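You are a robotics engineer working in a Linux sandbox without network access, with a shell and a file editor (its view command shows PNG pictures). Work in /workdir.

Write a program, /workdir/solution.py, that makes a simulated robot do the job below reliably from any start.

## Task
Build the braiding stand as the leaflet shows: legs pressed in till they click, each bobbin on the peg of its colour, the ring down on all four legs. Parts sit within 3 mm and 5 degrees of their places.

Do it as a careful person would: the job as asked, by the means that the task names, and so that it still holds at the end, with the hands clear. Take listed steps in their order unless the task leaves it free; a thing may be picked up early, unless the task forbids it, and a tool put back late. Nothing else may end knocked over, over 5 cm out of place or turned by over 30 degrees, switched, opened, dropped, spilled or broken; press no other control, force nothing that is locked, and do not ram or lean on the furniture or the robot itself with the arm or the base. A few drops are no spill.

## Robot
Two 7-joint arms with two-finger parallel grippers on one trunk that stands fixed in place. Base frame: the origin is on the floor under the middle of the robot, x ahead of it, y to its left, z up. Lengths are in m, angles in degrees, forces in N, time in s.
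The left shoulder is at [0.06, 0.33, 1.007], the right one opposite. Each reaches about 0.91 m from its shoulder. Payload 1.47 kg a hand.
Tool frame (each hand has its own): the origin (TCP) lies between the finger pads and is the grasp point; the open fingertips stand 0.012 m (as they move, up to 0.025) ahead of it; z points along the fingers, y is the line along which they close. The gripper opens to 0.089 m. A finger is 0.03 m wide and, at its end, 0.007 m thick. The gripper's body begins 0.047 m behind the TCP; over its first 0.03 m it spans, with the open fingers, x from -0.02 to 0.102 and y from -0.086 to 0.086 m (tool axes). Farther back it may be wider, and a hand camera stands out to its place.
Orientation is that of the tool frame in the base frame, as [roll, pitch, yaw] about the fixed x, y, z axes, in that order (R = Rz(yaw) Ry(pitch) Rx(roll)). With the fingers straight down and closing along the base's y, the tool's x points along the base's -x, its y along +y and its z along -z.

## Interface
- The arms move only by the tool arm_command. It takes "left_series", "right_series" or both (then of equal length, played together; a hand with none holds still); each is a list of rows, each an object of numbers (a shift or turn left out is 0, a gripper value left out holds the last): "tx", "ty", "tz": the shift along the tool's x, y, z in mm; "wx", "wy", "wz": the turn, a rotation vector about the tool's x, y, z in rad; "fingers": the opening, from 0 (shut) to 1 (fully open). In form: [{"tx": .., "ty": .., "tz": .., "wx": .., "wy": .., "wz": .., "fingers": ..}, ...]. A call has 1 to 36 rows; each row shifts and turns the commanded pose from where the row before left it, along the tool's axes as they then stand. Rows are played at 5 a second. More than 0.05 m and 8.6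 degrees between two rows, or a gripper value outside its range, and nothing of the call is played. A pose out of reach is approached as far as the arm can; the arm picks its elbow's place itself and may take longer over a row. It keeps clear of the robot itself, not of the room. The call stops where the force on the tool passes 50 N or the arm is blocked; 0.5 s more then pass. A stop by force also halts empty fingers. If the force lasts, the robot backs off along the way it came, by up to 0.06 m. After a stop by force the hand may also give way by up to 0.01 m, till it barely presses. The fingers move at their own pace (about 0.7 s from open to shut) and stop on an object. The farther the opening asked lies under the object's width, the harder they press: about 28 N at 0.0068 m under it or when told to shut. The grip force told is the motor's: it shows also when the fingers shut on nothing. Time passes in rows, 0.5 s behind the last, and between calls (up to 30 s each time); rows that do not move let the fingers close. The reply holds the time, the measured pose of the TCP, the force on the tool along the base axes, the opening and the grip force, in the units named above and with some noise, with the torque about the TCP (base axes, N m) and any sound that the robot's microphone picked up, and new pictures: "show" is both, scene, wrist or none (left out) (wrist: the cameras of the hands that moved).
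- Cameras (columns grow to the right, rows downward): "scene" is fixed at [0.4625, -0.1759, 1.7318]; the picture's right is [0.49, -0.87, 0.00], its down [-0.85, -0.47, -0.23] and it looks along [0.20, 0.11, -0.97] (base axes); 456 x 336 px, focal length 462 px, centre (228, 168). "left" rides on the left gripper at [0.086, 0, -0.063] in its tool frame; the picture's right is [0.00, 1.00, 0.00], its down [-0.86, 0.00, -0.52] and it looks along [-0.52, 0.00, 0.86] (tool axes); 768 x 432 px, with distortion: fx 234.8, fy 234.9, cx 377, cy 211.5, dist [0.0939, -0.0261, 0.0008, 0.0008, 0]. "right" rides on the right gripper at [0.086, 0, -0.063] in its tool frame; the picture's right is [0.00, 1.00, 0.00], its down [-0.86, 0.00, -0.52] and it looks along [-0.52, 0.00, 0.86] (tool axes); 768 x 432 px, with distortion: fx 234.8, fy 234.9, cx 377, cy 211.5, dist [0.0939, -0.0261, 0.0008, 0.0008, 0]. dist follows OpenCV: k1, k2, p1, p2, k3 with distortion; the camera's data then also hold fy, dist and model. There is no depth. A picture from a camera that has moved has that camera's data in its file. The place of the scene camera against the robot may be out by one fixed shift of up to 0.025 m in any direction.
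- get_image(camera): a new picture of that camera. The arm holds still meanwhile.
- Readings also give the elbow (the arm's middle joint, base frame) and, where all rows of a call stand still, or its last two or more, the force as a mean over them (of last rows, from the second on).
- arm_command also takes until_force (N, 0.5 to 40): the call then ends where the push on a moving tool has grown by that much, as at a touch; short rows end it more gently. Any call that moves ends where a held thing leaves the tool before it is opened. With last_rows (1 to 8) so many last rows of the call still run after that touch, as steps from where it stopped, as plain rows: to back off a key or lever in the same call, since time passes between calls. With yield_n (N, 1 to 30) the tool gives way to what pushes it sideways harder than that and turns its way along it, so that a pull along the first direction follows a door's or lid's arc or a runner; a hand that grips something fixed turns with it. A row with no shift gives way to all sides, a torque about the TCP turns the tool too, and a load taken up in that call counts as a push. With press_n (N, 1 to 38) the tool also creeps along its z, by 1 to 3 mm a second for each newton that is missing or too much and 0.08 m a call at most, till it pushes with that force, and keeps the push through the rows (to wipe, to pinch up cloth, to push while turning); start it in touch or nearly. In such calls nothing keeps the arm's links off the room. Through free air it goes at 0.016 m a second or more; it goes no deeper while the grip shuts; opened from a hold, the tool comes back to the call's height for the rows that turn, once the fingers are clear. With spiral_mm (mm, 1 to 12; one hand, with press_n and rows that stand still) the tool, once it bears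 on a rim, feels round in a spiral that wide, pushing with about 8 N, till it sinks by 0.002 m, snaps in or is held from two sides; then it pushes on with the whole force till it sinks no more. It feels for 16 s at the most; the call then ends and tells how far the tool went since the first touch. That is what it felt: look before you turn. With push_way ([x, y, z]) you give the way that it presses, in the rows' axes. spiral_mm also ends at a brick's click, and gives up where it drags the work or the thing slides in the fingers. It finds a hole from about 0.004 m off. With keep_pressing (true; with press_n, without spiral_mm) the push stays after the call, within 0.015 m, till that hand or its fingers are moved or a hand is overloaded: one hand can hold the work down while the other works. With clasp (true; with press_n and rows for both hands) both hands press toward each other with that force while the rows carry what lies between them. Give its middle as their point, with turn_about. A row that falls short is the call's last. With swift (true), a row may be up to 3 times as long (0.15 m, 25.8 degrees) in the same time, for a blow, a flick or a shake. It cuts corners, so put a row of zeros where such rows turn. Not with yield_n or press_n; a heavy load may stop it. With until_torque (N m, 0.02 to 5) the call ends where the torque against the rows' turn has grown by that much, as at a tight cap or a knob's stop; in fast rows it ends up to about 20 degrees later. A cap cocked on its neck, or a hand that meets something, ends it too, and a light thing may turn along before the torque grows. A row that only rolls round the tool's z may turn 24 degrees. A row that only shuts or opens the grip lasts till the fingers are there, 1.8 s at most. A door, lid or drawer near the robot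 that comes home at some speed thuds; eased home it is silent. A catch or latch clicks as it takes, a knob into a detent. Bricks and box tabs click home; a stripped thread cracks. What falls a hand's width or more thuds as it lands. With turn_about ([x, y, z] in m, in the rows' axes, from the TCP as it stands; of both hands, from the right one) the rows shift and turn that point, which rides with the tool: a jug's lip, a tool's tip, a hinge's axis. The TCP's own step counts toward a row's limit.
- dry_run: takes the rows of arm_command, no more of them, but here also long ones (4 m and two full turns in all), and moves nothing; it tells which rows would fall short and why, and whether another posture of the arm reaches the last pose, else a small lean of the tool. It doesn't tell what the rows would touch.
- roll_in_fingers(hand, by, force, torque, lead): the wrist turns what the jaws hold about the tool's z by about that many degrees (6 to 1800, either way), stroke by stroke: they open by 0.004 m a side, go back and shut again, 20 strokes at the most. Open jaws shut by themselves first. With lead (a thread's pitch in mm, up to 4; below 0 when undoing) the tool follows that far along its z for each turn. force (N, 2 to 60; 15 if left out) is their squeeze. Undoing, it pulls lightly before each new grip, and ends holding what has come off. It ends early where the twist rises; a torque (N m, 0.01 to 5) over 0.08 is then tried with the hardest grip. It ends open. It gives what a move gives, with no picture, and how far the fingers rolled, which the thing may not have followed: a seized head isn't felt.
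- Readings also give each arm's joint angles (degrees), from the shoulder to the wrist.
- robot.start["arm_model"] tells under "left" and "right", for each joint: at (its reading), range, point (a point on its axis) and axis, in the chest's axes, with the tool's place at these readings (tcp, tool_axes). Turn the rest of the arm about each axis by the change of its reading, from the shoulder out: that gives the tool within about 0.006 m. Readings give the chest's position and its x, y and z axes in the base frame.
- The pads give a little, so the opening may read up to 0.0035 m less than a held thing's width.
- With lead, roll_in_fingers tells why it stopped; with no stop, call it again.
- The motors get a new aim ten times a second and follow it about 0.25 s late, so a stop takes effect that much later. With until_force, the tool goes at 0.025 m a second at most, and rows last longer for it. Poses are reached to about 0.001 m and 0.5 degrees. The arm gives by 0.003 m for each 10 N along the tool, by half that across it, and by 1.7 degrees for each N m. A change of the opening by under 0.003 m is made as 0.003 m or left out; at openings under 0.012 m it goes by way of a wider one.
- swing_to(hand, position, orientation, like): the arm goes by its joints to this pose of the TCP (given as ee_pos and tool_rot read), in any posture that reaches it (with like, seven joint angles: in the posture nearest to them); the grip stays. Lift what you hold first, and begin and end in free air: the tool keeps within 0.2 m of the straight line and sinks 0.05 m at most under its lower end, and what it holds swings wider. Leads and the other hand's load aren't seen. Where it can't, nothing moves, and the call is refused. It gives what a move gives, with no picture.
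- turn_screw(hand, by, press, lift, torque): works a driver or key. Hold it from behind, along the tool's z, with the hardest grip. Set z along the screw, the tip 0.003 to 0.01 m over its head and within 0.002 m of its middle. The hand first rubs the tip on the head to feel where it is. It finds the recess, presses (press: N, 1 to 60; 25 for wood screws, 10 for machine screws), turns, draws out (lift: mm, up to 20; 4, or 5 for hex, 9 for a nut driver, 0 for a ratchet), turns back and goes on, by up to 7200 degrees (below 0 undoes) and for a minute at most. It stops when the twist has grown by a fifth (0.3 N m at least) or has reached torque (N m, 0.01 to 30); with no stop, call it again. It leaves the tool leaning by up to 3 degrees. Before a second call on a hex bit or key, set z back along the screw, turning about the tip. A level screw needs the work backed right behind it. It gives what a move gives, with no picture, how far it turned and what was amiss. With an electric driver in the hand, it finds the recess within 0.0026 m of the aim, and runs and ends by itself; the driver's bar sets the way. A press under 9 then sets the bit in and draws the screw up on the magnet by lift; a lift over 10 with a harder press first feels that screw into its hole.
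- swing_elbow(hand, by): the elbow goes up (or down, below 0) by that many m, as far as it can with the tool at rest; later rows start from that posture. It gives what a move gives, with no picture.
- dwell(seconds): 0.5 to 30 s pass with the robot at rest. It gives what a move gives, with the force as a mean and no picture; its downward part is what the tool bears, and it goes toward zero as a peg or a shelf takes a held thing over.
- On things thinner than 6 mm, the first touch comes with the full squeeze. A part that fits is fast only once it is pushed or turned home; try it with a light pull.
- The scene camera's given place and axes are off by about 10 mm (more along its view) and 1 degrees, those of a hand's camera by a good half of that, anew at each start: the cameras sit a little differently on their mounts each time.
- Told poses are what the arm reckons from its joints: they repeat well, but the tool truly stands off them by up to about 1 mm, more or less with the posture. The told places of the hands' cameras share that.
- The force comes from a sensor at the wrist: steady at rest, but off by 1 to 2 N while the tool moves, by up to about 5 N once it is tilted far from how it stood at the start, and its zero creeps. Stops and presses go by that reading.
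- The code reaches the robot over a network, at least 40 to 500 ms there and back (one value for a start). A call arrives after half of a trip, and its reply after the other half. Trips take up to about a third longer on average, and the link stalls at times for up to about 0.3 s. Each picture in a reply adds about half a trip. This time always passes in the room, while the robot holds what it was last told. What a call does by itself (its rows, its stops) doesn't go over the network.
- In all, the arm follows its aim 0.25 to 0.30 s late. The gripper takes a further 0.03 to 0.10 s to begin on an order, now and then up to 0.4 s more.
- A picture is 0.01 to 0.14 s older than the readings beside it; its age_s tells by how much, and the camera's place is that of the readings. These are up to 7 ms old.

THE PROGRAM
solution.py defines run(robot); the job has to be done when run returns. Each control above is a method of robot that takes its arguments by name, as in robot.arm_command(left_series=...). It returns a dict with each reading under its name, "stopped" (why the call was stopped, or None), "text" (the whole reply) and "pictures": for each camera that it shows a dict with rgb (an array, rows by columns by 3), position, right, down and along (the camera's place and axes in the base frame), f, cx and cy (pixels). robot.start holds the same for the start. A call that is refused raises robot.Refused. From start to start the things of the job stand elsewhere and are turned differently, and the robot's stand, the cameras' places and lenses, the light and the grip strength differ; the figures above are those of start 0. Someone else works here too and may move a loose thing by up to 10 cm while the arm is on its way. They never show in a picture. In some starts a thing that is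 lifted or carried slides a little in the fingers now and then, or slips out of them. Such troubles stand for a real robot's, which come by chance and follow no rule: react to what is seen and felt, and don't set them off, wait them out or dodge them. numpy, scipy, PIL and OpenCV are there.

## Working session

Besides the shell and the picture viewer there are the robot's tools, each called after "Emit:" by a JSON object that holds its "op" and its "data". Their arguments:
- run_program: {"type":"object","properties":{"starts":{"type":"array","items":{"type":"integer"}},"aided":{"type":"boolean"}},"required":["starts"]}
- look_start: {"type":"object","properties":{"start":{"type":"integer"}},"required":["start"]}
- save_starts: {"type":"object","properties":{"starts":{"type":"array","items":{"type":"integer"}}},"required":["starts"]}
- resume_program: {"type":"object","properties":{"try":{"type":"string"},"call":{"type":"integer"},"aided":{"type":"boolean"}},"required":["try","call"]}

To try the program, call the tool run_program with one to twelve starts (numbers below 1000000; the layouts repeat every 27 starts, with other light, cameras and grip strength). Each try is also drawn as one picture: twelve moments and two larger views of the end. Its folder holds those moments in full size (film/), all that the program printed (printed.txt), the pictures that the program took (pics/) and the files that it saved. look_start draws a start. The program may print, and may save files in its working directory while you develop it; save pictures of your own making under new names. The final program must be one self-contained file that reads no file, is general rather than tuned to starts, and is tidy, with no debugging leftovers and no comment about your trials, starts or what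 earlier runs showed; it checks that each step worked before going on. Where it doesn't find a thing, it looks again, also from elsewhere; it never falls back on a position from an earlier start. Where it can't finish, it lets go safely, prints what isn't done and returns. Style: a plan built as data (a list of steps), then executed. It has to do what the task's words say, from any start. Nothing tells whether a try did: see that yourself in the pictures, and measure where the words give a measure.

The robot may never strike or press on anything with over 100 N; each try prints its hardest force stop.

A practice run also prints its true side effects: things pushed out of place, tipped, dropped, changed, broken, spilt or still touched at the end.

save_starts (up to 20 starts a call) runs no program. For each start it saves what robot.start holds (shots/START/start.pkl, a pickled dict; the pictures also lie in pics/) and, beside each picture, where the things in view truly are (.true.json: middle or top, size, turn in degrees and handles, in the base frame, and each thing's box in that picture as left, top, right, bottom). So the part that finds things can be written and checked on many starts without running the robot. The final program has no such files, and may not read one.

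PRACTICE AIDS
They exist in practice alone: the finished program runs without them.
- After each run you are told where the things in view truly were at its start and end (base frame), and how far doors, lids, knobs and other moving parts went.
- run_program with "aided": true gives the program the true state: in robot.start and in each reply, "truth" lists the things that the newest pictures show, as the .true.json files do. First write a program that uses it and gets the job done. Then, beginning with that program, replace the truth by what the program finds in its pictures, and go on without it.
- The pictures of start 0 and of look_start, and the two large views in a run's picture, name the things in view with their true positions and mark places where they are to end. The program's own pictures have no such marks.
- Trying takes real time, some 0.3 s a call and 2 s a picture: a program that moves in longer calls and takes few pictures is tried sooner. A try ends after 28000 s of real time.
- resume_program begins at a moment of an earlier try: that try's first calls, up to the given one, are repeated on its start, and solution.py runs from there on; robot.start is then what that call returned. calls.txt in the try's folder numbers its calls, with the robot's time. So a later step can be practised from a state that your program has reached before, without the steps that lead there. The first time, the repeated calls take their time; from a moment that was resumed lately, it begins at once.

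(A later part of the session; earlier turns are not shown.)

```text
truly, at the start (base frame, m): braiding stand base middle [0.655, -0.187, 0.763], turned -91.0 degrees; braiding bobbin middle [0.689, -0.014, 0.771], turned 10.0 degrees; braiding bobbin middle [0.73, 0.142, 0.76], turned 129.0 degrees; braiding bobbin middle [0.759, -0.065, 0.765], turned 175.0 degrees; braiding bobbin middle [0.631, -0.014, 0.771], turned -40.0 degrees; braiding ring middle [0.682, -0.421, 0.776], turned -107.0 degrees; stand leg middle [0.573, 0.056, 0.813], turned -90.0 degrees; stand leg middle [0.631, 0.056, 0.813], turned -90.0 degrees; stand leg middle [0.689, 0.056, 0.813], turned -90.0 degrees; stand leg middle [0.747, 0.056, 0.813], turned -90.0 degrees; spool pack middle [0.572, 0.325, 0.759], turned -95.0 degrees; spool pack middle [0.572, 0.419, 0.759], turned -86.0 degrees; spool pack middle [0.66, 0.325, 0.759], turned -84.0 degrees; leg board middle [0.66, 0.02, 0.755], turned -90.0 degrees
truly, at the end (base frame, m): braiding stand base middle [0.655, -0.187, 0.763], turned -91.0 degrees; braiding bobbin middle [0.689, -0.014, 0.771], turned 10.0 degrees; braiding bobbin middle [0.73, 0.142, 0.76], turned 129.0 degrees; braiding bobbin middle [0.759, -0.065, 0.765], turned 175.0 degrees; braiding bobbin middle [0.631, -0.014, 0.771], turned -40.0 degrees; braiding ring middle [0.682, -0.421, 0.776], turned -107.0 degrees; stand leg middle [0.573, 0.056, 0.813], turned -90.0 degrees; stand leg middle [0.631, 0.056, 0.813], turned -90.0 degrees; stand leg middle [0.689, 0.056, 0.813], turned -90.0 degrees; stand leg middle [0.747, 0.056, 0.813], turned -90.0 degrees; spool pack middle [0.572, 0.325, 0.759], turned -95.0 degrees; spool pack middle [0.572, 0.419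, 0.759], turned -86.0 degrees; spool pack middle [0.66, 0.325, 0.759], turned -84.0 degrees; spool pack middle [0.66, 0.419, 0.759], turned -92.0 degrees; mat middle [0.66, 0.372, 0.742], turned -90.0 degrees; ring rest middle [0.682, -0.421, 0.753], turned -107.0 degrees
ing t 6.1 left [0.46, 0.3603, 1.0196] [179.7, -35.0, -4.6] F [-0.1, 0.1, 0.1] M [-0.03, -0.01, 0.03] o 0.0887 0.1 stop  []
   joints [-28.9, -40.5, 21.6, 153.6, 38.8, 35.2, -38.9]
 t 9.0 left [0.6131, 0.0518, 0.9692] [-179.9, -25.2, -5.1] F [-0.2, 0.2, 0.0] M [-0.03, -0.03, 0.01] o 0.0887 0.1 stop  []
[0.615 0.053 0.97 ] [-95.2, -26.8, 117.2, 107.3, 22.3, 37.6, 9.5] [0.1201, 0.1811, 1.2581]
 t 12.0 left [0.6556, 0.1033, 0.9503] [179.8, -54.8, -65.0] F [-0.2, 0.4, 0.5] M [-0.1, 0.05, 0.02] o 0.0887 0.1 stop  []
[0.655 0.103 0.95 ] [-139.8, -22.3, 145.9, 109.0, 85.8, 52.7, -112.4] [0.1949, 0.255, 1.262]
 t 14.4 left [0.6247, -0.1168, 0.9199] [-179.9, -24.9, -45.3] F [-0.2, 0.1, 0.1] M [-0.05, -0.01, 0.02] o 0.0887 0.0 stop  []
[ 0.625 -0.117  0.92 ] [-110.8, -44.2, 135.8, 81.8, 46.2, 44.8, -32.9] [0.1762, 0.1271, 1.1909]
 t 17.1 left [0.5148, -0.1075, 0.9398] [179.4, -52.0, 5.6] F [-0.1, 0.3, 0.1] M [-0.07, 0.01, 0.02] o 0.0887 0.1 stop  []
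[ 0.515 -0.107  0.94 ] [-59.9, -69.3, 97.5, 111.0, 43.3, 28.6, 37.8] [-0.0341, 0.0651, 1.1041]
 t 20.9 left [0.4598, 0.3587, 1.0221] [-179.8, -35.2, -5.2] F [-0.2, 0.1, 0.0] M [-0.05, -0.03, 0.03] o 0.0887 0.1 stop  []
 t 23.1 right [0.6146, -0.4269, 0.97] [179.8, -25.1, 5.0] F [-0.5, 0.3, 0.4] M [-0.04, -0.05, -0.03] o 0.0887 0.0 stop  []
[ 0.615 -0.427  0.97 ] [-39.9, 3.4, 28.9, 122.0, 9.7, 31.2, -23.7] [0.1251, -0.3511, 1.297]
 t 26.1 right [0.6545, -0.4779, 0.9503] [-179.9, -54.9, 64.8] F [-0.4, 0.4, 0.0] M [-0.05, -0.05, -0.06] o 0.0887 0.1 stop  []
[ 0.655 -0.477  0.95 ] [-58.2, 37.4, 36.1, 89.0, 37.1, 67.3, -109.6] [0.198, -0.4939, 1.2138]
 t 28.4 right [0.6253, -0.2562, 0.9205] [179.9, -25.2, 45.2] F [-0.5, 0.5, 0.3] M [-0.08, -0.06, -0.04] o 0.0887 0.1 stop  []
[ 0.625 -0.257  0.92 ] [-28.2, 12.7, 33.1, 118.9, 18.0, 32.6, -55.8] [0.1679, -0.3562, 1.2831]
 t 31.4 right [0.5145, -0.2669, 0.9394] [179.9, -51.6, -5.1] F [-0.2, 0.3, -0.2] M [-0.03, -0.05, -0.04] o 0.0887 0.0 stop  []
[ 0.515 -0.267  0.94 ] [-55.7, -29.3, 77.2, 142.2, 137.1, 0.6, -100.1] [0.0269, -0.1908, 1.268]
 t 34.5 right [0.4603, -0.3595, 1.0208] [179.7, -35.3, 5.3] F [-0.5, 0.4, -0.2] M [-0.05, -0.09, -0.04] o 0.0887 0.0 stop  []
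left hand would fall short: row 2, 3, 4 (row 2: the arm is stretched; short by 0.114 m and 0.0 degrees; no clear posture reaches the last pose from here)
left hand would fall short: row 2 (row 2: joint 7 at its end (1 is at the shoulder); short by 0.0 m and 96.0 degrees; another posture of the arm reaches the last pose)

start 18: the program ran to its end; ended at 39 s after 24 calls; force stops 0; side effects: none; picture: runs/007_start18/film.png
truly, at the start (base frame, m): braiding stand base middle [0.67, -0.15, 0.763], turned -89.0 degrees; braiding bobbin middle [0.689, 0.036, 0.771], turned 10.0 degrees; braiding bobbin middle [0.524, -0.159, 0.76], turned -170.0 degrees; braiding bobbin middle [0.747, 0.036, 0.771], turned 60.0 degrees; braiding bobbin middle [0.631, 0.036, 0.771], turned -40.0 degrees; braiding ring middle [0.621, -0.42, 0.776], turned -70.0 degrees; stand leg middle [0.573, 0.106, 0.813], turned -90.0 degrees; stand leg middle [0.631, 0.106, 0.813], turned -90.0 degrees; stand leg middle [0.689, 0.106, 0.813], turned -90.0 degrees; stand leg middle [0.747, 0.106, 0.813], turned -90.0 degrees; leg board middle [0.66, 0.07, 0.755], turned -90.0 degrees; spool pack middle [0.572, 0.375, 0.759], turned -95.0 degrees; spool pack middle [0.66, 0.375, 0.759], turned -84.0 degrees; ring rest middle [0.621, -0.42, 0.753], turned -70.0 degrees; spool pack middle [0.572, 0.469, 0.759], turned -86.0 degrees; mat middle [0.66, 0.422, 0.742], turned -90.0 degrees
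truly, at the end (base frame, m): braiding stand base middle [0.67, -0.15, 0.763], turned -89.0 degrees; braiding bobbin middle [0.689, 0.036, 0.771], turned 10.0 degrees; braiding bobbin middle [0.524, -0.159, 0.76], turned -170.0 degrees; braiding bobbin middle [0.747, 0.036, 0.771], turned 60.0 degrees; braiding bobbin middle [0.631, 0.036, 0.771], turned -40.0 degrees; braiding ring middle [0.621, -0.42, 0.776], turned -70.0 degrees; stand leg middle [0.573, 0.106, 0.813], turned -90.0 degrees; stand leg middle [0.631, 0.106, 0.813], turned -90.0 degrees; stand leg middle [0.689, 0.106, 0.813], turned -90.0 degrees; stand leg middle [0.747, 0.106, 0.813], turned -90.0 degrees; spool pack middle [0.572, 0.375, 0.759], turned -95.0 degrees; spool pack middle [0.572, 0.469, 0.759], turned -86.0 degrees; ring rest middle [0.621, -0.42, 0.753], turned -70.0 degrees; spool pack middle [0.66, 0.375, 0.759], turned -84.0 degrees; spool pack middle [0.66, 0.469, 0.759], turned -92.0 degrees; mat middle [0.66, 0.422, 0.742], turned -90.0 degrees
, 38.6, 34.9, -39.0]
swing t 6.3 left [0.4598, 0.3596, 1.0206] [179.7, -34.8, -4.6] F [-0.8, 0.1, 0.1] M [-0.02, -0.09, -0.03] o 0.0889 0.0 stop  []
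   joints [-29.0, -40.5, 21.6, 153.5, 38.5, 35.5, -38.7]
 t 10.0 left [0.6294, 0.0902, 0.9691] [-179.7, -25.2, -5.3] F [-0.3, 0.1, 0.0] M [-0.01, -0.04, -0.03] o 0.0889 0.1 stop  []
[0.63 0.09 0.97] [-100.6, -24.5, 119.4, 108.4, 21.2, 36.1, 5.9] [0.1319, 0.1959, 1.2628]
 t 13.5 left [0.6702, 0.1398, 0.9502] [-179.7, -55.0, -65.1] F [-0.2, -0.1, -0.2] M [-0.02, -0.02, 0.03] o 0.0889 0.1 stop  []
[0.67 0.14 0.95] [-145.5, -23.8, 146.6, 106.9, 84.4, 56.4, -113.5] [0.207, 0.2639, 1.2572]
 t 16.4 left [0.6388, -0.0799, 0.9204] [-180.0, -25.0, -45.2] F [-0.3, -0.3, -0.1] M [0.03, -0.06, 0.01] o 0.0889 0.1 stop  []
[ 0.64 -0.08  0.92] [-112.5, -42.4, 134.8, 84.9, 48.1, 44.8, -37.9] [0.1797, 0.136, 1.198]
 t 19.6 left [0.5301, -0.0694, 0.9399] [179.8, -51.9, 4.9] F [0.1, 0.1, 0.2] M [-0.05, 0.05, -0.03] o 0.0889 0.0 stop  []
[ 0.53 -0.07  0.94] [-60.4, -66.8, 97.9, 116.2, 47.5, 24.0, 30.4] [-0.029, 0.0681, 1.116]
 t 22.9 left [0.4587, 0.3595, 1.0214] [179.8, -34.9, -4.9] F [0.2, -0.2, -0.1] M [0.03, 0.01, -0.01] o 0.0889 0.0 stop  []
 t 25.6 right [0.6299, -0.3897, 0.9691] [-179.8, -24.8, 5.0] F [0.4, 0.2, -0.3] M [-0.03, 0.04, -0.02] o 0.0889 0.1 stop  []
[ 0.63 -0.39  0.97] [-39.4, 5.8, 32.9, 119.9, 4.3, 31.1, -15.6] [0.1351, -0.3552, 1.294]
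 t 29.1 right [0.6701, -0.441, 0.9499] [-180.0, -55.0, 64.9] F [-0.3, -1.0, -1.4] M [0.24, -0.09, 0.02] o 0.0889 0.2 stop  []
[ 0.67 -0.44  0.95] [-61.3, 39.8, 45.8, 91.5, 32.1, 60.6, -105.0] [0.1969, -0.501, 1.2089]
 t 32.0 right [0.64, -0.2199, 0.9199] [-179.9, -24.9, 44.8] F [0.4, -0.4, -0.7] M [0.08, 0.02, 0.03] o 0.0889 0.0 stop  []
[ 0.64 -0.22  0.92] [-26.0, 16.7, 35.3, 115.3, 10.8, 31.6, -46.6] [0.186, -0.358, 1.2751]
 t 35.2 right [0.5296, -0.2299, 0.9396] [179.9, -52.2, -4.7] F [1.0, 0.9, -0.7] M [-0.08, -0.01, -0.12] o 0.0889 0.1 stop  []
[ 0.53 -0.23  0.94] [-52.5, -15.9, 80.7, 155.6, 41.9, -21.4, -6.7] [0.0571, -0.2409, 1.291]
 t 38.2 right [0.4605, -0.359, 1.0207] [179.9, -35.0, 5.0] F [0.8, 0.5, -0.4] M [-0.06, 0.05, -0.04] o 0.0889 0.1 stop  []
left hand would fall short: row 2, 3, 4 (row 2: the arm is stretched; short by 0.114 m and 0.0 degrees; no clear posture reaches the last pose from here)
left hand would fall short: row 2 (row 2: joint 7 at its end (1 is at the shoulder); short by 0.001 m and 95.0 degrees; another posture of the arm reaches the last pose)

start 21: the program ran to its end; ended at 41 s after 24 calls; force stops 0; side effects: none; picture: runs/007_start21/film.png
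truly, at the start (base frame, m): braiding stand base middle [0.65, -0.151, 0.763], turned -90.0 degrees; braiding bobbin middle [0.689, 0.036, 0.771], turned 10.0 degrees; braiding bobbin middle [0.542, 0.182, 0.76], turned 124.0 degrees; braiding bobbin middle [0.767, -0.027, 0.758], turned 177.0 degrees; braiding bobbin middle [0.631, 0.036, 0.771], turned -40.0 degrees; braiding ring middle [0.67, -0.362, 0.776], turned -89.0 degrees; stand leg middle [0.573, 0.106, 0.813], turned -90.0 degrees; stand leg middle [0.631, 0.106, 0.813], turned -90.0 degrees; stand leg middle [0.689, 0.106, 0.813], turned -90.0 degrees; stand leg middle [0.747, 0.106, 0.813], turned -90.0 degrees; ring rest middle [0.67, -0.362, 0.753], turned -89.0 degrees; spool pack middle [0.572, 0.375, 0.759], turned -95.0 degrees; spool pack middle [0.66, 0.375, 0.759], turned -84.0 degrees; leaflet middle [0.945, -0.175, 0.873], turned -89.0 degrees; leg board middle [0.66, 0.07, 0.755], turned -90.0 degrees; spool pack middle [0.572, 0.469, 0.759], turned -86.0 degrees
truly, at the end (base frame, m): braiding stand base middle [0.65, -0.151, 0.763], turned -90.0 degrees; braiding bobbin middle [0.689, 0.036, 0.771], turned 10.0 degrees; braiding bobbin middle [0.542, 0.182, 0.76], turned 124.0 degrees; braiding bobbin middle [0.767, -0.027, 0.758], turned 177.0 degrees; braiding bobbin middle [0.631, 0.036, 0.771], turned -40.0 degrees; braiding ring middle [0.67, -0.362, 0.776], turned -89.0 degrees; stand leg middle [0.573, 0.106, 0.813], turned -90.0 degrees; stand leg middle [0.631, 0.106, 0.813], turned -90.0 degrees; stand leg middle [0.689, 0.106, 0.813], turned -90.0 degrees; stand leg middle [0.747, 0.106, 0.813], turned -90.0 degrees; spool pack middle [0.572, 0.375, 0.759], turned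 -95.0 degrees; spool pack middle [0.572, 0.469, 0.759], turned -86.0 degrees; spool pack middle [0.66, 0.375, 0.759], turned -84.0 degrees; ring rest middle [0.67, -0.362, 0.753], turned -89.0 degrees; spool pack middle [0.66, 0.469, 0.759], turned -92.0 degrees; mat middle [0.66, 0.422, 0.742], turned -90.0 degrees
swing t 6.3 left [0.4599, 0.3595, 1.0201] [179.6, -35.0, -4.5] F [-0.1, 0.2, 0.4] M [-0.03, 0.03, -0.01] o 0.0888 0.0 stop  []
   joints [-28.7, -40.5, 21.4, 153.6, 38.6, 35.3, -38.7]
 t 9.7 left [0.6086, 0.0889, 0.9685] [-179.7, -25.0, -5.5] F [-0.2, 0.2, 0.1] M [-0.03, -0.02, -0.01] o 0.0888 0.0 stop  []
[0.61  0.089 0.97 ] [-94.5, -21.4, 115.5, 112.8, 18.0, 34.8, 8.4] [0.1169, 0.2058, 1.2719]
 t 13.4 left [0.6504, 0.1396, 0.9506] [-179.9, -55.1, -64.8] F [-0.5, 0.3, -0.5] M [-0.07, -0.08, 0.08] o 0.0888 0.0 stop  []
[0.65  0.139 0.95 ] [-142.6, -20.4, 144.8, 111.5, 84.6, 55.1, -114.8] [0.1911, 0.2681, 1.267]
 t 16.4 left [0.6195, -0.0813, 0.9195] [-179.8, -24.9, -45.3] F [-0.5, -0.2, 0.0] M [0.04, -0.07, 0.05] o 0.0888 0.0 stop  []
[ 0.62  -0.081  0.92 ] [-110.6, -38.7, 136.5, 90.0, 45.0, 41.6, -36.5] [0.1691, 0.1429, 1.212]
 t 19.8 left [0.5096, -0.0712, 0.9398] [179.9, -51.8, 4.9] F [-0.6, 0.1, 0.1] M [-0.02, -0.03, -0.02] o 0.0888 0.1 stop  []
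[ 0.51  -0.071  0.94 ] [-56.6, -65.7, 97.2, 118.9, 44.2, 24.1, 33.8] [-0.045, 0.0757, 1.122]
 t 24.0 left [0.459, 0.3598, 1.0201] [-179.8, -35.1, -4.9] F [-0.3, 0.6, 0.0] M [-0.08, -0.04, -0.05] o 0.0888 0.1 stop  []
 t 26.8 right [0.6107, -0.3911, 0.9692] [-179.9, -25.1, 5.0] F [-0.2, 0.2, 0.1] M [-0.03, -0.01, -0.01] o 0.0888 0.1 stop  []
[ 0.61  -0.391  0.97 ] [-40.6, 1.6, 33.3, 124.2, 9.0, 30.2, -19.4] [0.1181, -0.3419, 1.299]
 t 30.5 right [0.6493, -0.4405, 0.9509] [-179.8, -55.2, 65.1] F [0.2, -0.2, -0.1] M [0.05, 0.02, 0.04] o 0.0888 0.0 stop  []
[ 0.65  -0.441  0.95 ] [-57.3, 33.0, 36.8, 95.7, 41.0, 64.1, -111.1] [0.192, -0.4769, 1.23]
 t 33.6 right [0.6214, -0.2205, 0.9191] [179.7, -25.0, 45.0] F [-0.2, -0.1, -0.2] M [0.03, -0.03, -0.01] o 0.0888 0.0 stop  []
[ 0.62  -0.221  0.92 ] [-24.0, 12.6, 33.0, 119.8, 15.9, 30.4, -50.2] [0.1689, -0.347, 1.2831]
 t 37.0 right [0.5099, -0.2307, 0.9407] [-179.7, -51.9, -5.3] F [-0.1, 0.2, 0.0] M [-0.01, 0.01, -0.02] o 0.0888 0.0 stop  []
[ 0.51  -0.231  0.94 ] [-8.7, -4.3, 44.5, 153.4, 67.4, -31.2, -33.4] [0.081, -0.2961, 1.3018]
 t 40.3 right [0.4603, -0.3588, 1.0197] [179.7, -35.0, 5.1] F [0.1, 0.1, 0.0] M [0.0, 0.03, -0.01] o 0.0888 0.0 stop  []
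left hand would fall short: row 2, 3, 4 (row 2: the arm is stretched; short by 0.113 m and 0.0 degrees; no clear posture reaches the last pose from here)
left hand would fall short: row 2 (row 2: joint 7 at its end (1 is at the shoulder); short by 0.0 m and 96.0 degrees; another posture of the arm reaches the last pose)

start 22: the program ran to its end; ended at 41 s after 24 calls; force stops 0; side effects: none; picture: runs/007_start22/film.png
truly, at the start (base frame, m): braiding stand base middle [0.664, -0.11, 0.763], turned -98.0 degrees; braiding bobbin middle [0.689, 0.086, 0.771], turned 10.0 degrees; braiding bobbin middle [0.553, 0.003, 0.758], turned 1.0 degrees; braiding bobbin middle [0.75, 0.053, 0.771], turned 88.0 degrees; braiding bobbin middle [0.631, 0.086, 0.771], turned -40.0 degrees; braiding ring middle [0.629, -0.358, 0.776], turned -68.0 degrees; stand leg middle [0.573, 0.156, 0.813], turned -90.0 degrees; stand leg middle [0.631, 0.156, 0.813], turned -90.0 degrees; stand leg middle [0.689, 0.156, 0.813], turned -90.0 degrees; stand leg middle [0.747, 0.156, 0.813], turned -90.0 degrees; spool pack middle [0.572, 0.425, 0.759], turned -95.0 degrees; spool pack middle [0.66, 0.425, 0.759], turned -84.0 degrees; spool pack middle [0.572, 0.519, 0.759], turned -86.0 degrees; mat middle [0.66, 0.472, 0.742], turned -90.0 degrees; clasp tin middle [0.748, 0.425, 0.756], turned -90.0 degrees; leg board middle [0.66, 0.12, 0.755], turned -90.0 degrees
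truly, at the end (base frame, m): braiding stand base middle [0.664, -0.11, 0.763], turned -98.0 degrees; braiding bobbin middle [0.689, 0.086, 0.771], turned 10.0 degrees; braiding bobbin middle [0.553, 0.003, 0.758], turned 1.0 degrees; braiding bobbin middle [0.75, 0.053, 0.771], turned 88.0 degrees; braiding bobbin middle [0.631, 0.086, 0.771], turned -40.0 degrees; braiding ring middle [0.629, -0.358, 0.776], turned -68.0 degrees; stand leg middle [0.573, 0.156, 0.813], turned -90.0 degrees; stand leg middle [0.631, 0.156, 0.813], turned -90.0 degrees; stand leg middle [0.689, 0.156, 0.813], turned -90.0 degrees; stand leg middle [0.747, 0.156, 0.813], turned -90.0 degrees; spool pack middle [0.572, 0.425, 0.759], turned -95.0 degrees; ring rest middle [0.629, -0.358, 0.753], turned -68.0 degrees; spool pack middle [0.572, 0.519, 0.759], turned -86.0 degrees; spool pack middle [0.66, 0.425, 0.759], turned -84.0 degrees; calculator middle [0.3, -0.58, 0.81], turned 174.0 degrees; mat middle [0.66, 0.472, 0.742], turned -90.0 degrees
 38.2, 35.3, -38.9]
swing t 6.9 left [0.46, 0.3604, 1.0198] [179.8, -35.1, -4.9] F [0.3, -0.2, 0.1] M [0.02, 0.06, 0.05] o 0.0889 0.2 stop  []
   joints [-28.4, -40.4, 21.1, 153.7, 38.5, 35.0, -39.1]
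 t 10.4 left [0.6236, 0.1302, 0.9697] [-179.6, -25.1, -5.1] F [-0.1, 0.1, 0.3] M [0.0, 0.03, 0.02] o 0.0889 0.1 stop  []
[0.624 0.13  0.97 ] [-98.6, -20.4, 115.3, 113.5, 19.5, 34.2, 3.2] [0.1251, 0.215, 1.274]
 t 14.1 left [0.6645, 0.1795, 0.9496] [-180.0, -55.3, -65.1] F [0.1, 0.0, 0.3] M [0.05, 0.04, 0.0] o 0.0889 0.0 stop  []
[0.664 0.18  0.95 ] [-147.3, -23.3, 143.2, 108.3, 83.3, 61.2, -115.9] [0.2071, 0.2731, 1.259]
 t 17.1 left [0.633, -0.0395, 0.9194] [180.0, -24.7, -44.8] F [-0.1, -0.4, 0.1] M [0.05, 0.01, 0.03] o 0.0889 0.0 stop  []
[ 0.634 -0.04   0.92 ] [-112.2, -37.2, 134.5, 92.8, 47.3, 42.4, -41.8] [0.173, 0.1528, 1.2179]
 t 20.4 left [0.5251, -0.0303, 0.9402] [179.6, -51.8, 5.1] F [0.3, -0.5, 0.1] M [0.04, 0.06, 0.07] o 0.0889 0.1 stop  []
[ 0.524 -0.03   0.94 ] [-57.7, -62.2, 97.8, 123.9, 48.2, 18.7, 26.4] [-0.0359, 0.08, 1.1371]
 t 24.4 left [0.4588, 0.3588, 1.0208] [-179.9, -35.2, -4.9] F [0.0, -0.1, 0.3] M [0.02, 0.05, 0.04] o 0.0889 0.0 stop  []
 t 27.1 right [0.6243, -0.3503, 0.9694] [-179.7, -25.1, 4.7] F [-0.5, -0.4, 0.1] M [0.09, -0.08, 0.04] o 0.0889 0.1 stop  []
[ 0.624 -0.35   0.97 ] [-40.8, 3.9, 38.4, 122.4, 2.3, 29.7, -9.5] [0.1271, -0.345, 1.297]
 t 30.8 right [0.6635, -0.4005, 0.9505] [179.6, -54.6, 65.3] F [0.6, -1.9, -0.4] M [0.24, 0.01, 0.18] o 0.0889 0.0 stop  []
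[ 0.664 -0.4    0.95 ] [-62.6, 36.3, 49.8, 98.8, 34.1, 55.3, -105.0] [0.188, -0.4899, 1.2229]
 t 33.8 right [0.6339, -0.1801, 0.9207] [-179.7, -25.1, 44.8] F [-0.2, -0.7, -0.1] M [0.12, -0.03, 0.04] o 0.0889 0.1 stop  []
[ 0.634 -0.18   0.92 ] [-22.3, 16.8, 35.9, 115.6, 8.6, 30.1, -41.0] [0.188, -0.3489, 1.275]
 t 37.7 right [0.5242, -0.1901, 0.9399] [-180.0, -52.0, -4.6] F [-0.9, -0.7, -0.2] M [0.11, -0.13, 0.11] o 0.0889 0.1 stop  []
[ 0.524 -0.19   0.94 ] [-52.8, -29.1, 78.1, 156.8, 8.0, -14.4, 31.4] [0.021, -0.1929, 1.2682]
 t 40.1 right [0.4587, -0.3591, 1.0201] [-179.8, -35.1, 4.9] F [-1.1, -0.5, -0.6] M [0.11, -0.18, 0.06] o 0.0889 0.1 stop  []
left hand would fall short: row 2, 3, 4 (row 2: the arm is stretched; short by 0.113 m and 0.0 degrees; no clear posture reaches the last pose from here)
left hand would fall short: row 2 (row 2: joint 7 at its end (1 is at the shoulder); short by 0.0 m and 96.0 degrees; another posture of the arm reaches the last pose)

start 23: the program ran to its end; ended at 38 s after 24 calls; force stops 0; side effects: none; picture: runs/007_start23/film.png
truly, at the start (base frame, m): braiding stand base middle [0.66, -0.1, 0.763], turned -90.0 degrees; braiding bobbin middle [0.689, 0.086, 0.771], turned 10.0 degrees; braiding bobbin middle [0.514, 0.179, 0.76], turned -172.0 degrees; braiding bobbin middle [0.746, 0.033, 0.765], turned 80.0 degrees; braiding bobbin middle [0.631, 0.086, 0.771], turned -40.0 degrees; braiding ring middle [0.64, -0.345, 0.776], turned -93.0 degrees; stand leg middle [0.573, 0.156, 0.813], turned -90.0 degrees; stand leg middle [0.631, 0.156, 0.813], turned -90.0 degrees; stand leg middle [0.689, 0.156, 0.813], turned -90.0 degrees; stand leg middle [0.747, 0.156, 0.813], turned -90.0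 degrees; spool pack middle [0.572, 0.425, 0.759], turned -95.0 degrees; leg board middle [0.66, 0.12, 0.755], turned -90.0 degrees
truly, at the end (base frame, m): braiding stand base middle [0.66, -0.1, 0.763], turned -90.0 degrees; braiding bobbin middle [0.689, 0.086, 0.771], turned 10.0 degrees; braiding bobbin middle [0.514, 0.179, 0.76], turned -172.0 degrees; braiding bobbin middle [0.746, 0.033, 0.765], turned 80.0 degrees; braiding bobbin middle [0.631, 0.086, 0.771], turned -40.0 degrees; braiding ring middle [0.64, -0.345, 0.776], turned -93.0 degrees; stand leg middle [0.573, 0.156, 0.813], turned -90.0 degrees; stand leg middle [0.631, 0.156, 0.813], turned -90.0 degrees; stand leg middle [0.689, 0.156, 0.813], turned -90.0 degrees; stand leg middle [0.747, 0.156, 0.813], turned -90.0 degrees; spool pack middle [0.572, 0.425, 0.759], turned -95.0 degrees; spool pack middle [0.572, 0.519, 0.759], turned -86.0 degrees; ring rest middle [0.64, -0.345, 0.753], turned -93.0 degrees; spool pack middle [0.66, 0.425, 0.759], turned -84.0 degrees; calculator middle [0.3, -0.58, 0.81], turned 174.0 degrees; mat middle [0.66, 0.472, 0.742], turned -90.0 degrees
 -40.5, 21.3, 153.8, 38.6, 34.9, -38.9]
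swing t 6.1 left [0.4602, 0.3603, 1.0198] [179.8, -35.1, -5.1] F [-0.3, 0.2, -0.1] M [-0.05, -0.08, -0.02] o 0.0889 0.1 stop  []
   joints [-28.4, -40.3, 21.0, 153.7, 38.7, 35.1, -39.5]
 t 9.4 left [0.6208, 0.1403, 0.9697] [-179.9, -24.9, -4.6] F [-0.2, 0.0, -0.4] M [-0.03, -0.07, 0.0] o 0.0889 0.1 stop  []
[0.62 0.14 0.97] [-40.2, 19.1, 65.4, 113.1, -39.1, 39.9, 42.1] [0.18, 0.3693, 1.2771]
 t 12.8 left [0.6603, 0.1904, 0.9497] [-180.0, -55.2, -65.4] F [-1.1, 0.6, -0.6] M [-0.12, -0.2, 0.11] o 0.0889 0.0 stop  []
[0.66 0.19 0.95] [-66.5, 74.1, 86.0, 112.8, -42.8, 31.5, -42.0] [0.2208, 0.568, 1.0841]
 t 15.7 left [0.6295, -0.0301, 0.919] [-179.7, -24.8, -44.8] F [-0.6, 0.6, 0.1] M [-0.08, -0.1, 0.0] o 0.0889 0.1 stop  []
[ 0.63 -0.03  0.92] [-16.0, 43.6, 59.6, 95.3, -47.6, 41.2, 14.1] [0.2851, 0.3469, 1.2009]
 t 18.8 left [0.5208, -0.0194, 0.9397] [179.9, -52.0, 5.1] F [-0.4, 0.1, -0.6] M [-0.04, -0.15, -0.04] o 0.0889 0.0 stop  []
[ 0.52 -0.02  0.94] [8.3, 12.3, 41.0, 122.3, -83.8, 45.9, 114.1] [0.1551, 0.281, 1.285]
 t 21.9 left [0.4609, 0.3602, 1.0201] [-179.8, -34.8, -5.6] F [-0.4, 0.6, -0.2] M [-0.1, -0.1, -0.07] o 0.0889 0.1 stop  []
 t 24.5 right [0.6199, -0.3401, 0.97] [-179.8, -25.0, 5.0] F [-0.2, 0.1, 0.3] M [-0.01, -0.02, -0.02] o 0.0889 0.0 stop  []
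[ 0.62 -0.34  0.97] [-41.4, 2.8, 40.0, 123.3, 2.6, 29.7, -8.8] [0.1229, -0.3411, 1.2979]
 t 27.9 right [0.6601, -0.3898, 0.95] [179.9, -54.9, 65.2] F [0.7, 0.3, 0.2] M [-0.04, 0.06, 0.04] o 0.0889 0.0 stop  []
[ 0.66 -0.39  0.95] [-61.6, 34.6, 48.9, 100.4, 36.5, 55.1, -106.2] [0.187, -0.4831, 1.229]
 t 30.6 right [0.6299, -0.1708, 0.9202] [179.8, -25.0, 44.8] F [0.0, 0.3, 0.3] M [-0.05, 0.01, -0.02] o 0.0889 0.2 stop  []
[ 0.63 -0.17  0.92] [-20.4, 16.1, 34.9, 116.5, 8.2, 29.2, -39.4] [0.1851, -0.3439, 1.2769]
 t 34.1 right [0.5204, -0.1801, 0.9398] [-179.7, -51.9, -5.2] F [0.3, 0.1, -0.1] M [-0.01, 0.02, -0.04] o 0.0889 0.0 stop  []
[ 0.52 -0.18  0.94] [-22.8, -12.9, 39.5, 143.7, -101.4, 11.2, 121.4] [0.049, -0.2889, 1.302]
 t 37.2 right [0.4618, -0.3597, 1.0218] [179.9, -35.1, 5.3] F [0.1, 0.0, 0.4] M [0.0, 0.03, -0.01] o 0.0889 0.0 stop  []
left hand would fall short: row 2, 3, 4 (row 2: the arm is stretched; short by 0.116 m and 0.0 degrees; no clear posture reaches the last pose from here)
left hand would fall short: row 2 (row 2: joint 7 at its end (1 is at the shoulder); short by 0.0 m and 97.0 degrees; another posture of the arm reaches the last pose)

start 24: the program ran to its end; ended at 40 s after 24 calls; force stops 0; side effects: none; picture: runs/007_start24/film.png
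truly, at the start (base frame, m): braiding stand base middle [0.655, -0.205, 0.763], turned -100.0 degrees; braiding bobbin middle [0.689, -0.014, 0.771], turned 10.0 degrees; braiding bobbin middle [0.579, 0.154, 0.76], turned -97.0 degrees; braiding bobbin middle [0.747, -0.014, 0.771], turned 60.0 degrees; braiding bobbin middle [0.631, -0.014, 0.771], turned -40.0 degrees; braiding ring middle [0.637, -0.459, 0.776], turned -92.0 degrees; stand leg middle [0.573, 0.056, 0.813], turned -90.0 degrees; stand leg middle [0.631, 0.056, 0.813], turned -90.0 degrees; stand leg middle [0.689, 0.056, 0.813], turned -90.0 degrees; stand leg middle [0.747, 0.056, 0.813], turned -90.0 degrees; spool pack middle [0.572, 0.325, 0.759], turned -95.0 degrees; leg board middle [0.66, 0.02, 0.755], turned -90.0 degrees; spool pack middle [0.66, 0.325, 0.759], turned -84.0 degrees; spool pack middle [0.572, 0.419, 0.759], turned -86.0 degrees; mat middle [0.66, 0.372, 0.742], turned -90.0 degrees; spool pack middle [0.66, 0.419, 0.759], turned -92.0 degrees
truly, at the end (base frame, m): braiding stand base middle [0.655, -0.205, 0.763], turned -100.0 degrees; braiding bobbin middle [0.689, -0.014, 0.771], turned 10.0 degrees; braiding bobbin middle [0.579, 0.154, 0.76], turned -97.0 degrees; braiding bobbin middle [0.747, -0.014, 0.771], turned 60.0 degrees; braiding bobbin middle [0.631, -0.014, 0.771], turned -40.0 degrees; braiding ring middle [0.637, -0.459, 0.776], turned -92.0 degrees; stand leg middle [0.573, 0.056, 0.813], turned -90.0 degrees; stand leg middle [0.631, 0.056, 0.813], turned -90.0 degrees; stand leg middle [0.689, 0.056, 0.813], turned -90.0 degrees; stand leg middle [0.747, 0.056, 0.813], turned -90.0 degrees; spool pack middle [0.572, 0.325, 0.759], turned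 -95.0 degrees; spool pack middle [0.572, 0.419, 0.759], turned -86.0 degrees; spool pack middle [0.66, 0.325, 0.759], turned -84.0 degrees; spool pack middle [0.66, 0.419, 0.759], turned -92.0 degrees; ring rest middle [0.637, -0.459, 0.753], turned -92.0 degrees; mat middle [0.66, 0.372, 0.742], turned -90.0 degrees
, -39.3]
swing t 6.3 left [0.4603, 0.3598, 1.0204] [179.9, -34.9, -4.9] F [0.8, 0.6, -0.1] M [-0.09, 0.04, -0.12] o 0.0889 0.1 stop  []
   joints [-28.6, -40.4, 21.4, 153.5, 38.1, 35.2, -38.6]
 t 10.1 left [0.6142, 0.0353, 0.9699] [179.9, -25.1, -4.9] F [0.3, 1.0, 0.2] M [-0.16, 0.02, -0.12] o 0.0889 0.1 stop  []
[0.615 0.035 0.97 ] [-95.7, -28.8, 118.2, 104.7, 23.4, 38.9, 10.6] [0.1221, 0.1718, 1.2519]
 t 13.8 left [0.6556, 0.0851, 0.9501] [-179.8, -54.5, -65.3] F [0.0, 0.0, 0.0] M [0.04, -0.01, -0.06] o 0.0889 0.1 stop  []
[0.655 0.085 0.95 ] [-139.4, -22.6, 147.9, 108.3, 86.0, 50.4, -111.4] [0.1951, 0.251, 1.2599]
 t 16.8 left [0.6242, -0.1355, 0.9212] [179.9, -25.4, -45.0] F [0.6, 0.3, 0.1] M [-0.03, 0.07, -0.09] o 0.0889 0.0 stop  []
[ 0.625 -0.135  0.92 ] [-110.2, -46.8, 134.6, 78.3, 47.8, 46.1, -31.3] [0.1771, 0.119, 1.181]
 t 20.2 left [0.5158, -0.1247, 0.9402] [179.8, -51.8, 5.0] F [0.6, 0.9, -0.5] M [-0.12, -0.07, -0.18] o 0.0889 0.1 stop  []
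[ 0.515 -0.125  0.94 ] [-61.5, -69.9, 97.8, 107.3, 41.8, 30.6, 39.6] [-0.027, 0.0609, 1.1009]
 t 24.0 left [0.4578, 0.3594, 1.0205] [-179.9, -34.9, -5.0] F [0.5, 0.2, 0.1] M [-0.05, 0.03, -0.09] o 0.0889 0.0 stop  []
 t 26.8 right [0.6152, -0.4458, 0.9692] [179.9, -25.0, 5.1] F [0.3, -0.4, -0.2] M [0.05, 0.02, 0.02] o 0.0889 0.0 stop  []
[ 0.615 -0.445  0.97 ] [-39.3, 4.5, 26.2, 120.7, 10.9, 31.9, -26.7] [0.1289, -0.3559, 1.2951]
 t 30.4 right [0.6542, -0.4948, 0.95] [-179.5, -54.9, 64.3] F [0.1, -0.1, -0.3] M [0.03, -0.02, 0.02] o 0.0889 0.1 stop  []
[ 0.655 -0.495  0.95 ] [-58.3, 39.0, 35.0, 86.0, 36.2, 69.4, -109.3] [0.2, -0.4999, 1.208]
 t 33.4 right [0.6252, -0.2749, 0.9203] [179.7, -25.1, 45.2] F [0.1, 0.1, 0.0] M [-0.03, 0.01, -0.01] o 0.0889 0.0 stop  []
[ 0.625 -0.275  0.92 ] [-29.7, 12.5, 32.5, 118.9, 18.9, 33.3, -58.3] [0.167, -0.358, 1.2841]
 t 37.0 right [0.5148, -0.2853, 0.9398] [-179.7, -51.8, -5.3] F [0.4, 0.3, 0.1] M [-0.03, 0.06, -0.04] o 0.0889 0.1 stop  []
[ 0.515 -0.285  0.94 ] [-53.8, -24.7, 70.2, 141.3, 148.3, 0.2, -118.1] [0.037, -0.2149, 1.281]
 t 39.6 right [0.4603, -0.3594, 1.019] [179.7, -35.0, 5.2] F [-0.1, 0.2, -0.1] M [-0.03, -0.02, -0.02] o 0.0889 0.0 stop  []
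left hand would fall short: row 2, 3, 4 (row 2: the arm is stretched; short by 0.113 m and 0.0 degrees; no clear posture reaches the last pose from here)
left hand would fall short: row 2 (row 2: joint 7 at its end (1 is at the shoulder); short by 0.0 m and 96.0 degrees; another posture of the arm reaches the last pose)

start 19: the program ran to its end; ended at 32 s after 24 calls; force stops 0; side effects: none; picture: runs/007_start19/film.png
truly, at the start (base frame, m): braiding stand base middle [0.718, -0.056, 0.763], turned -92.0 degrees; braiding bobbin middle [0.739, 0.136, 0.771], turned 10.0 degrees; braiding bobbin middle [0.747, 0.3, 0.76], turned 40.0 degrees; braiding bobbin middle [0.797, 0.136, 0.771], turned 60.0 degrees; braiding bobbin middle [0.681, 0.136, 0.771], turned -40.0 degrees; braiding ring middle [0.696, -0.284, 0.776], turned -86.0 degrees; stand leg middle [0.623, 0.206, 0.813], turned -90.0 degrees; stand leg middle [0.681, 0.206, 0.813], turned -90.0 degrees; stand leg middle [0.739, 0.206, 0.813], turned -90.0 degrees; stand leg middle [0.797, 0.206, 0.813], turned -90.0 degrees; spool pack middle [0.622, 0.475, 0.759], turned -95.0 degrees; leg board middle [0.71, 0.17, 0.755], turned -90.0 degrees; spool pack middle [0.71, 0.475, 0.759], turned -84.0 degrees; spool pack middle [0.622, 0.569, 0.759], turned -86.0 degrees; mat middle [0.71, 0.522, 0.742], turned -90.0 degrees
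truly, at the end (base frame, m): braiding stand base middle [0.718, -0.056, 0.763], turned -92.0 degrees; braiding bobbin middle [0.739, 0.136, 0.771], turned 10.0 degrees; braiding bobbin middle [0.747, 0.3, 0.76], turned 40.0 degrees; braiding bobbin middle [0.797, 0.136, 0.771], turned 60.0 degrees; braiding bobbin middle [0.681, 0.136, 0.771], turned -40.0 degrees; braiding ring middle [0.696, -0.284, 0.776], turned -86.0 degrees; stand leg middle [0.623, 0.206, 0.813], turned -90.0 degrees; stand leg middle [0.681, 0.206, 0.813], turned -90.0 degrees; stand leg middle [0.739, 0.206, 0.813], turned -90.0 degrees; stand leg middle [0.797, 0.206, 0.813], turned -90.0 degrees; calculator middle [0.35, -0.53, 0.81], turned 174.0 degrees; spool pack middle [0.622, 0.475, 0.759], turned -95.0 degrees; rubber stamp middle [0.38, -0.65, 0.839], turned -172.0 degrees; ring rest middle [0.696, -0.284, 0.753], turned -86.0 degrees; spool pack middle [0.622, 0.569, 0.759], turned -86.0 degrees; spool pack middle [0.71, 0.475, 0.759], turned -84.0 degrees
0.4, 21.3, 153.5, 38.6, 35.4, -39.2]
swing t 5.8 left [0.4595, 0.3606, 1.0195] [-179.9, -34.9, -4.9] F [-0.1, 0.2, 0.0] M [0.0, -0.01, 0.0] o 0.0888 0.1 stop  []
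   joints [-29.0, -40.6, 21.7, 153.7, 38.4, 35.2, -38.9]
 t 8.6 left [0.6784, 0.1824, 0.9714] [179.9, -25.2, -5.2] F [-0.3, 0.3, -0.1] M [-0.05, -0.04, -0.01] o 0.0888 0.0 stop  []
[0.678 0.184 0.97 ] [-30.6, 23.7, 50.9, 103.8, -35.3, 39.8, 32.0] [0.2081, 0.3701, 1.262]
 t 11.5 left [0.7175, 0.2342, 0.9496] [-180.0, -55.1, -64.8] F [0.1, 0.0, 0.1] M [0.02, 0.02, -0.02] o 0.0888 0.0 stop  []
[0.718 0.234 0.95 ] [-60.8, 73.1, 83.0, 98.3, -32.1, 37.5, -53.5] [0.2431, 0.551, 1.0858]
 t 13.8 left [0.6879, 0.0143, 0.92] [-179.8, -24.9, -45.0] F [-0.1, 0.2, 0.1] M [0.01, -0.02, 0.01] o 0.0888 0.1 stop  []
[0.688 0.014 0.92 ] [-14.9, 46.3, 54.2, 86.6, -40.4, 42.7, 1.9] [0.2961, 0.349, 1.187]
 t 16.4 left [0.5778, 0.0244, 0.9401] [179.9, -51.9, 5.1] F [-0.2, 0.0, 0.1] M [0.01, -0.01, 0.0] o 0.0888 0.1 stop  []
[0.578 0.024 0.94 ] [12.0, 12.9, 26.8, 120.0, -86.4, 36.8, 110.8] [0.164, 0.2841, 1.2821]
 t 19.1 left [0.4606, 0.3599, 1.0208] [179.9, -35.2, -5.4] F [0.1, 0.0, 0.1] M [-0.01, 0.01, -0.01] o 0.0888 0.0 stop  []
 t 21.5 right [0.6785, -0.2974, 0.9701] [180.0, -25.1, 4.9] F [0.0, 0.2, 0.2] M [-0.02, 0.02, -0.01] o 0.0888 0.1 stop  []
[ 0.678 -0.296  0.97 ] [-35.9, 16.7, 41.6, 109.5, -18.0, 33.7, 10.0] [0.179, -0.3729, 1.2759]
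 t 24.4 right [0.7174, -0.3459, 0.9506] [179.6, -54.9, 65.0] F [0.8, 0.0, 0.2] M [-0.02, 0.09, 0.1] o 0.0888 0.0 stop  []
[ 0.718 -0.346  0.95 ] [-66.0, 63.1, 74.9, 92.3, -8.1, 45.6, -75.2] [0.2149, -0.554, 1.1271]
 t 26.7 right [0.6881, -0.1272, 0.92] [-179.9, -25.1, 45.0] F [0.1, -0.1, 0.3] M [-0.01, 0.03, 0.0] o 0.0888 0.0 stop  []
[ 0.688 -0.126  0.92 ] [-23.4, 33.7, 45.6, 99.0, -17.7, 35.0, -20.0] [0.2521, -0.3718, 1.2301]
 t 29.4 right [0.5776, -0.1354, 0.9404] [180.0, -51.8, -4.7] F [0.5, 0.4, 0.1] M [-0.03, 0.06, -0.05] o 0.0888 0.2 stop  []
[ 0.578 -0.136  0.94 ] [26.5, 2.3, -4.1, 131.4, -95.8, 21.0, 113.9] [0.1188, -0.3049, 1.2981]
 t 31.4 right [0.4589, -0.3597, 1.0198] [-179.9, -35.0, 4.5] F [0.4, 0.1, 0.2] M [-0.01, 0.06, -0.01] o 0.0888 0.1 stop  []
left hand would fall short: row 2, 3, 4 (row 2: the arm is stretched; short by 0.115 m and 0.0 degrees; no clear posture reaches the last pose from here)
left hand would fall short: row 2 (row 2: joint 7 at its end (1 is at the shoulder); short by 0.0 m and 97.0 degrees; another posture of the arm reaches the last pose)
```

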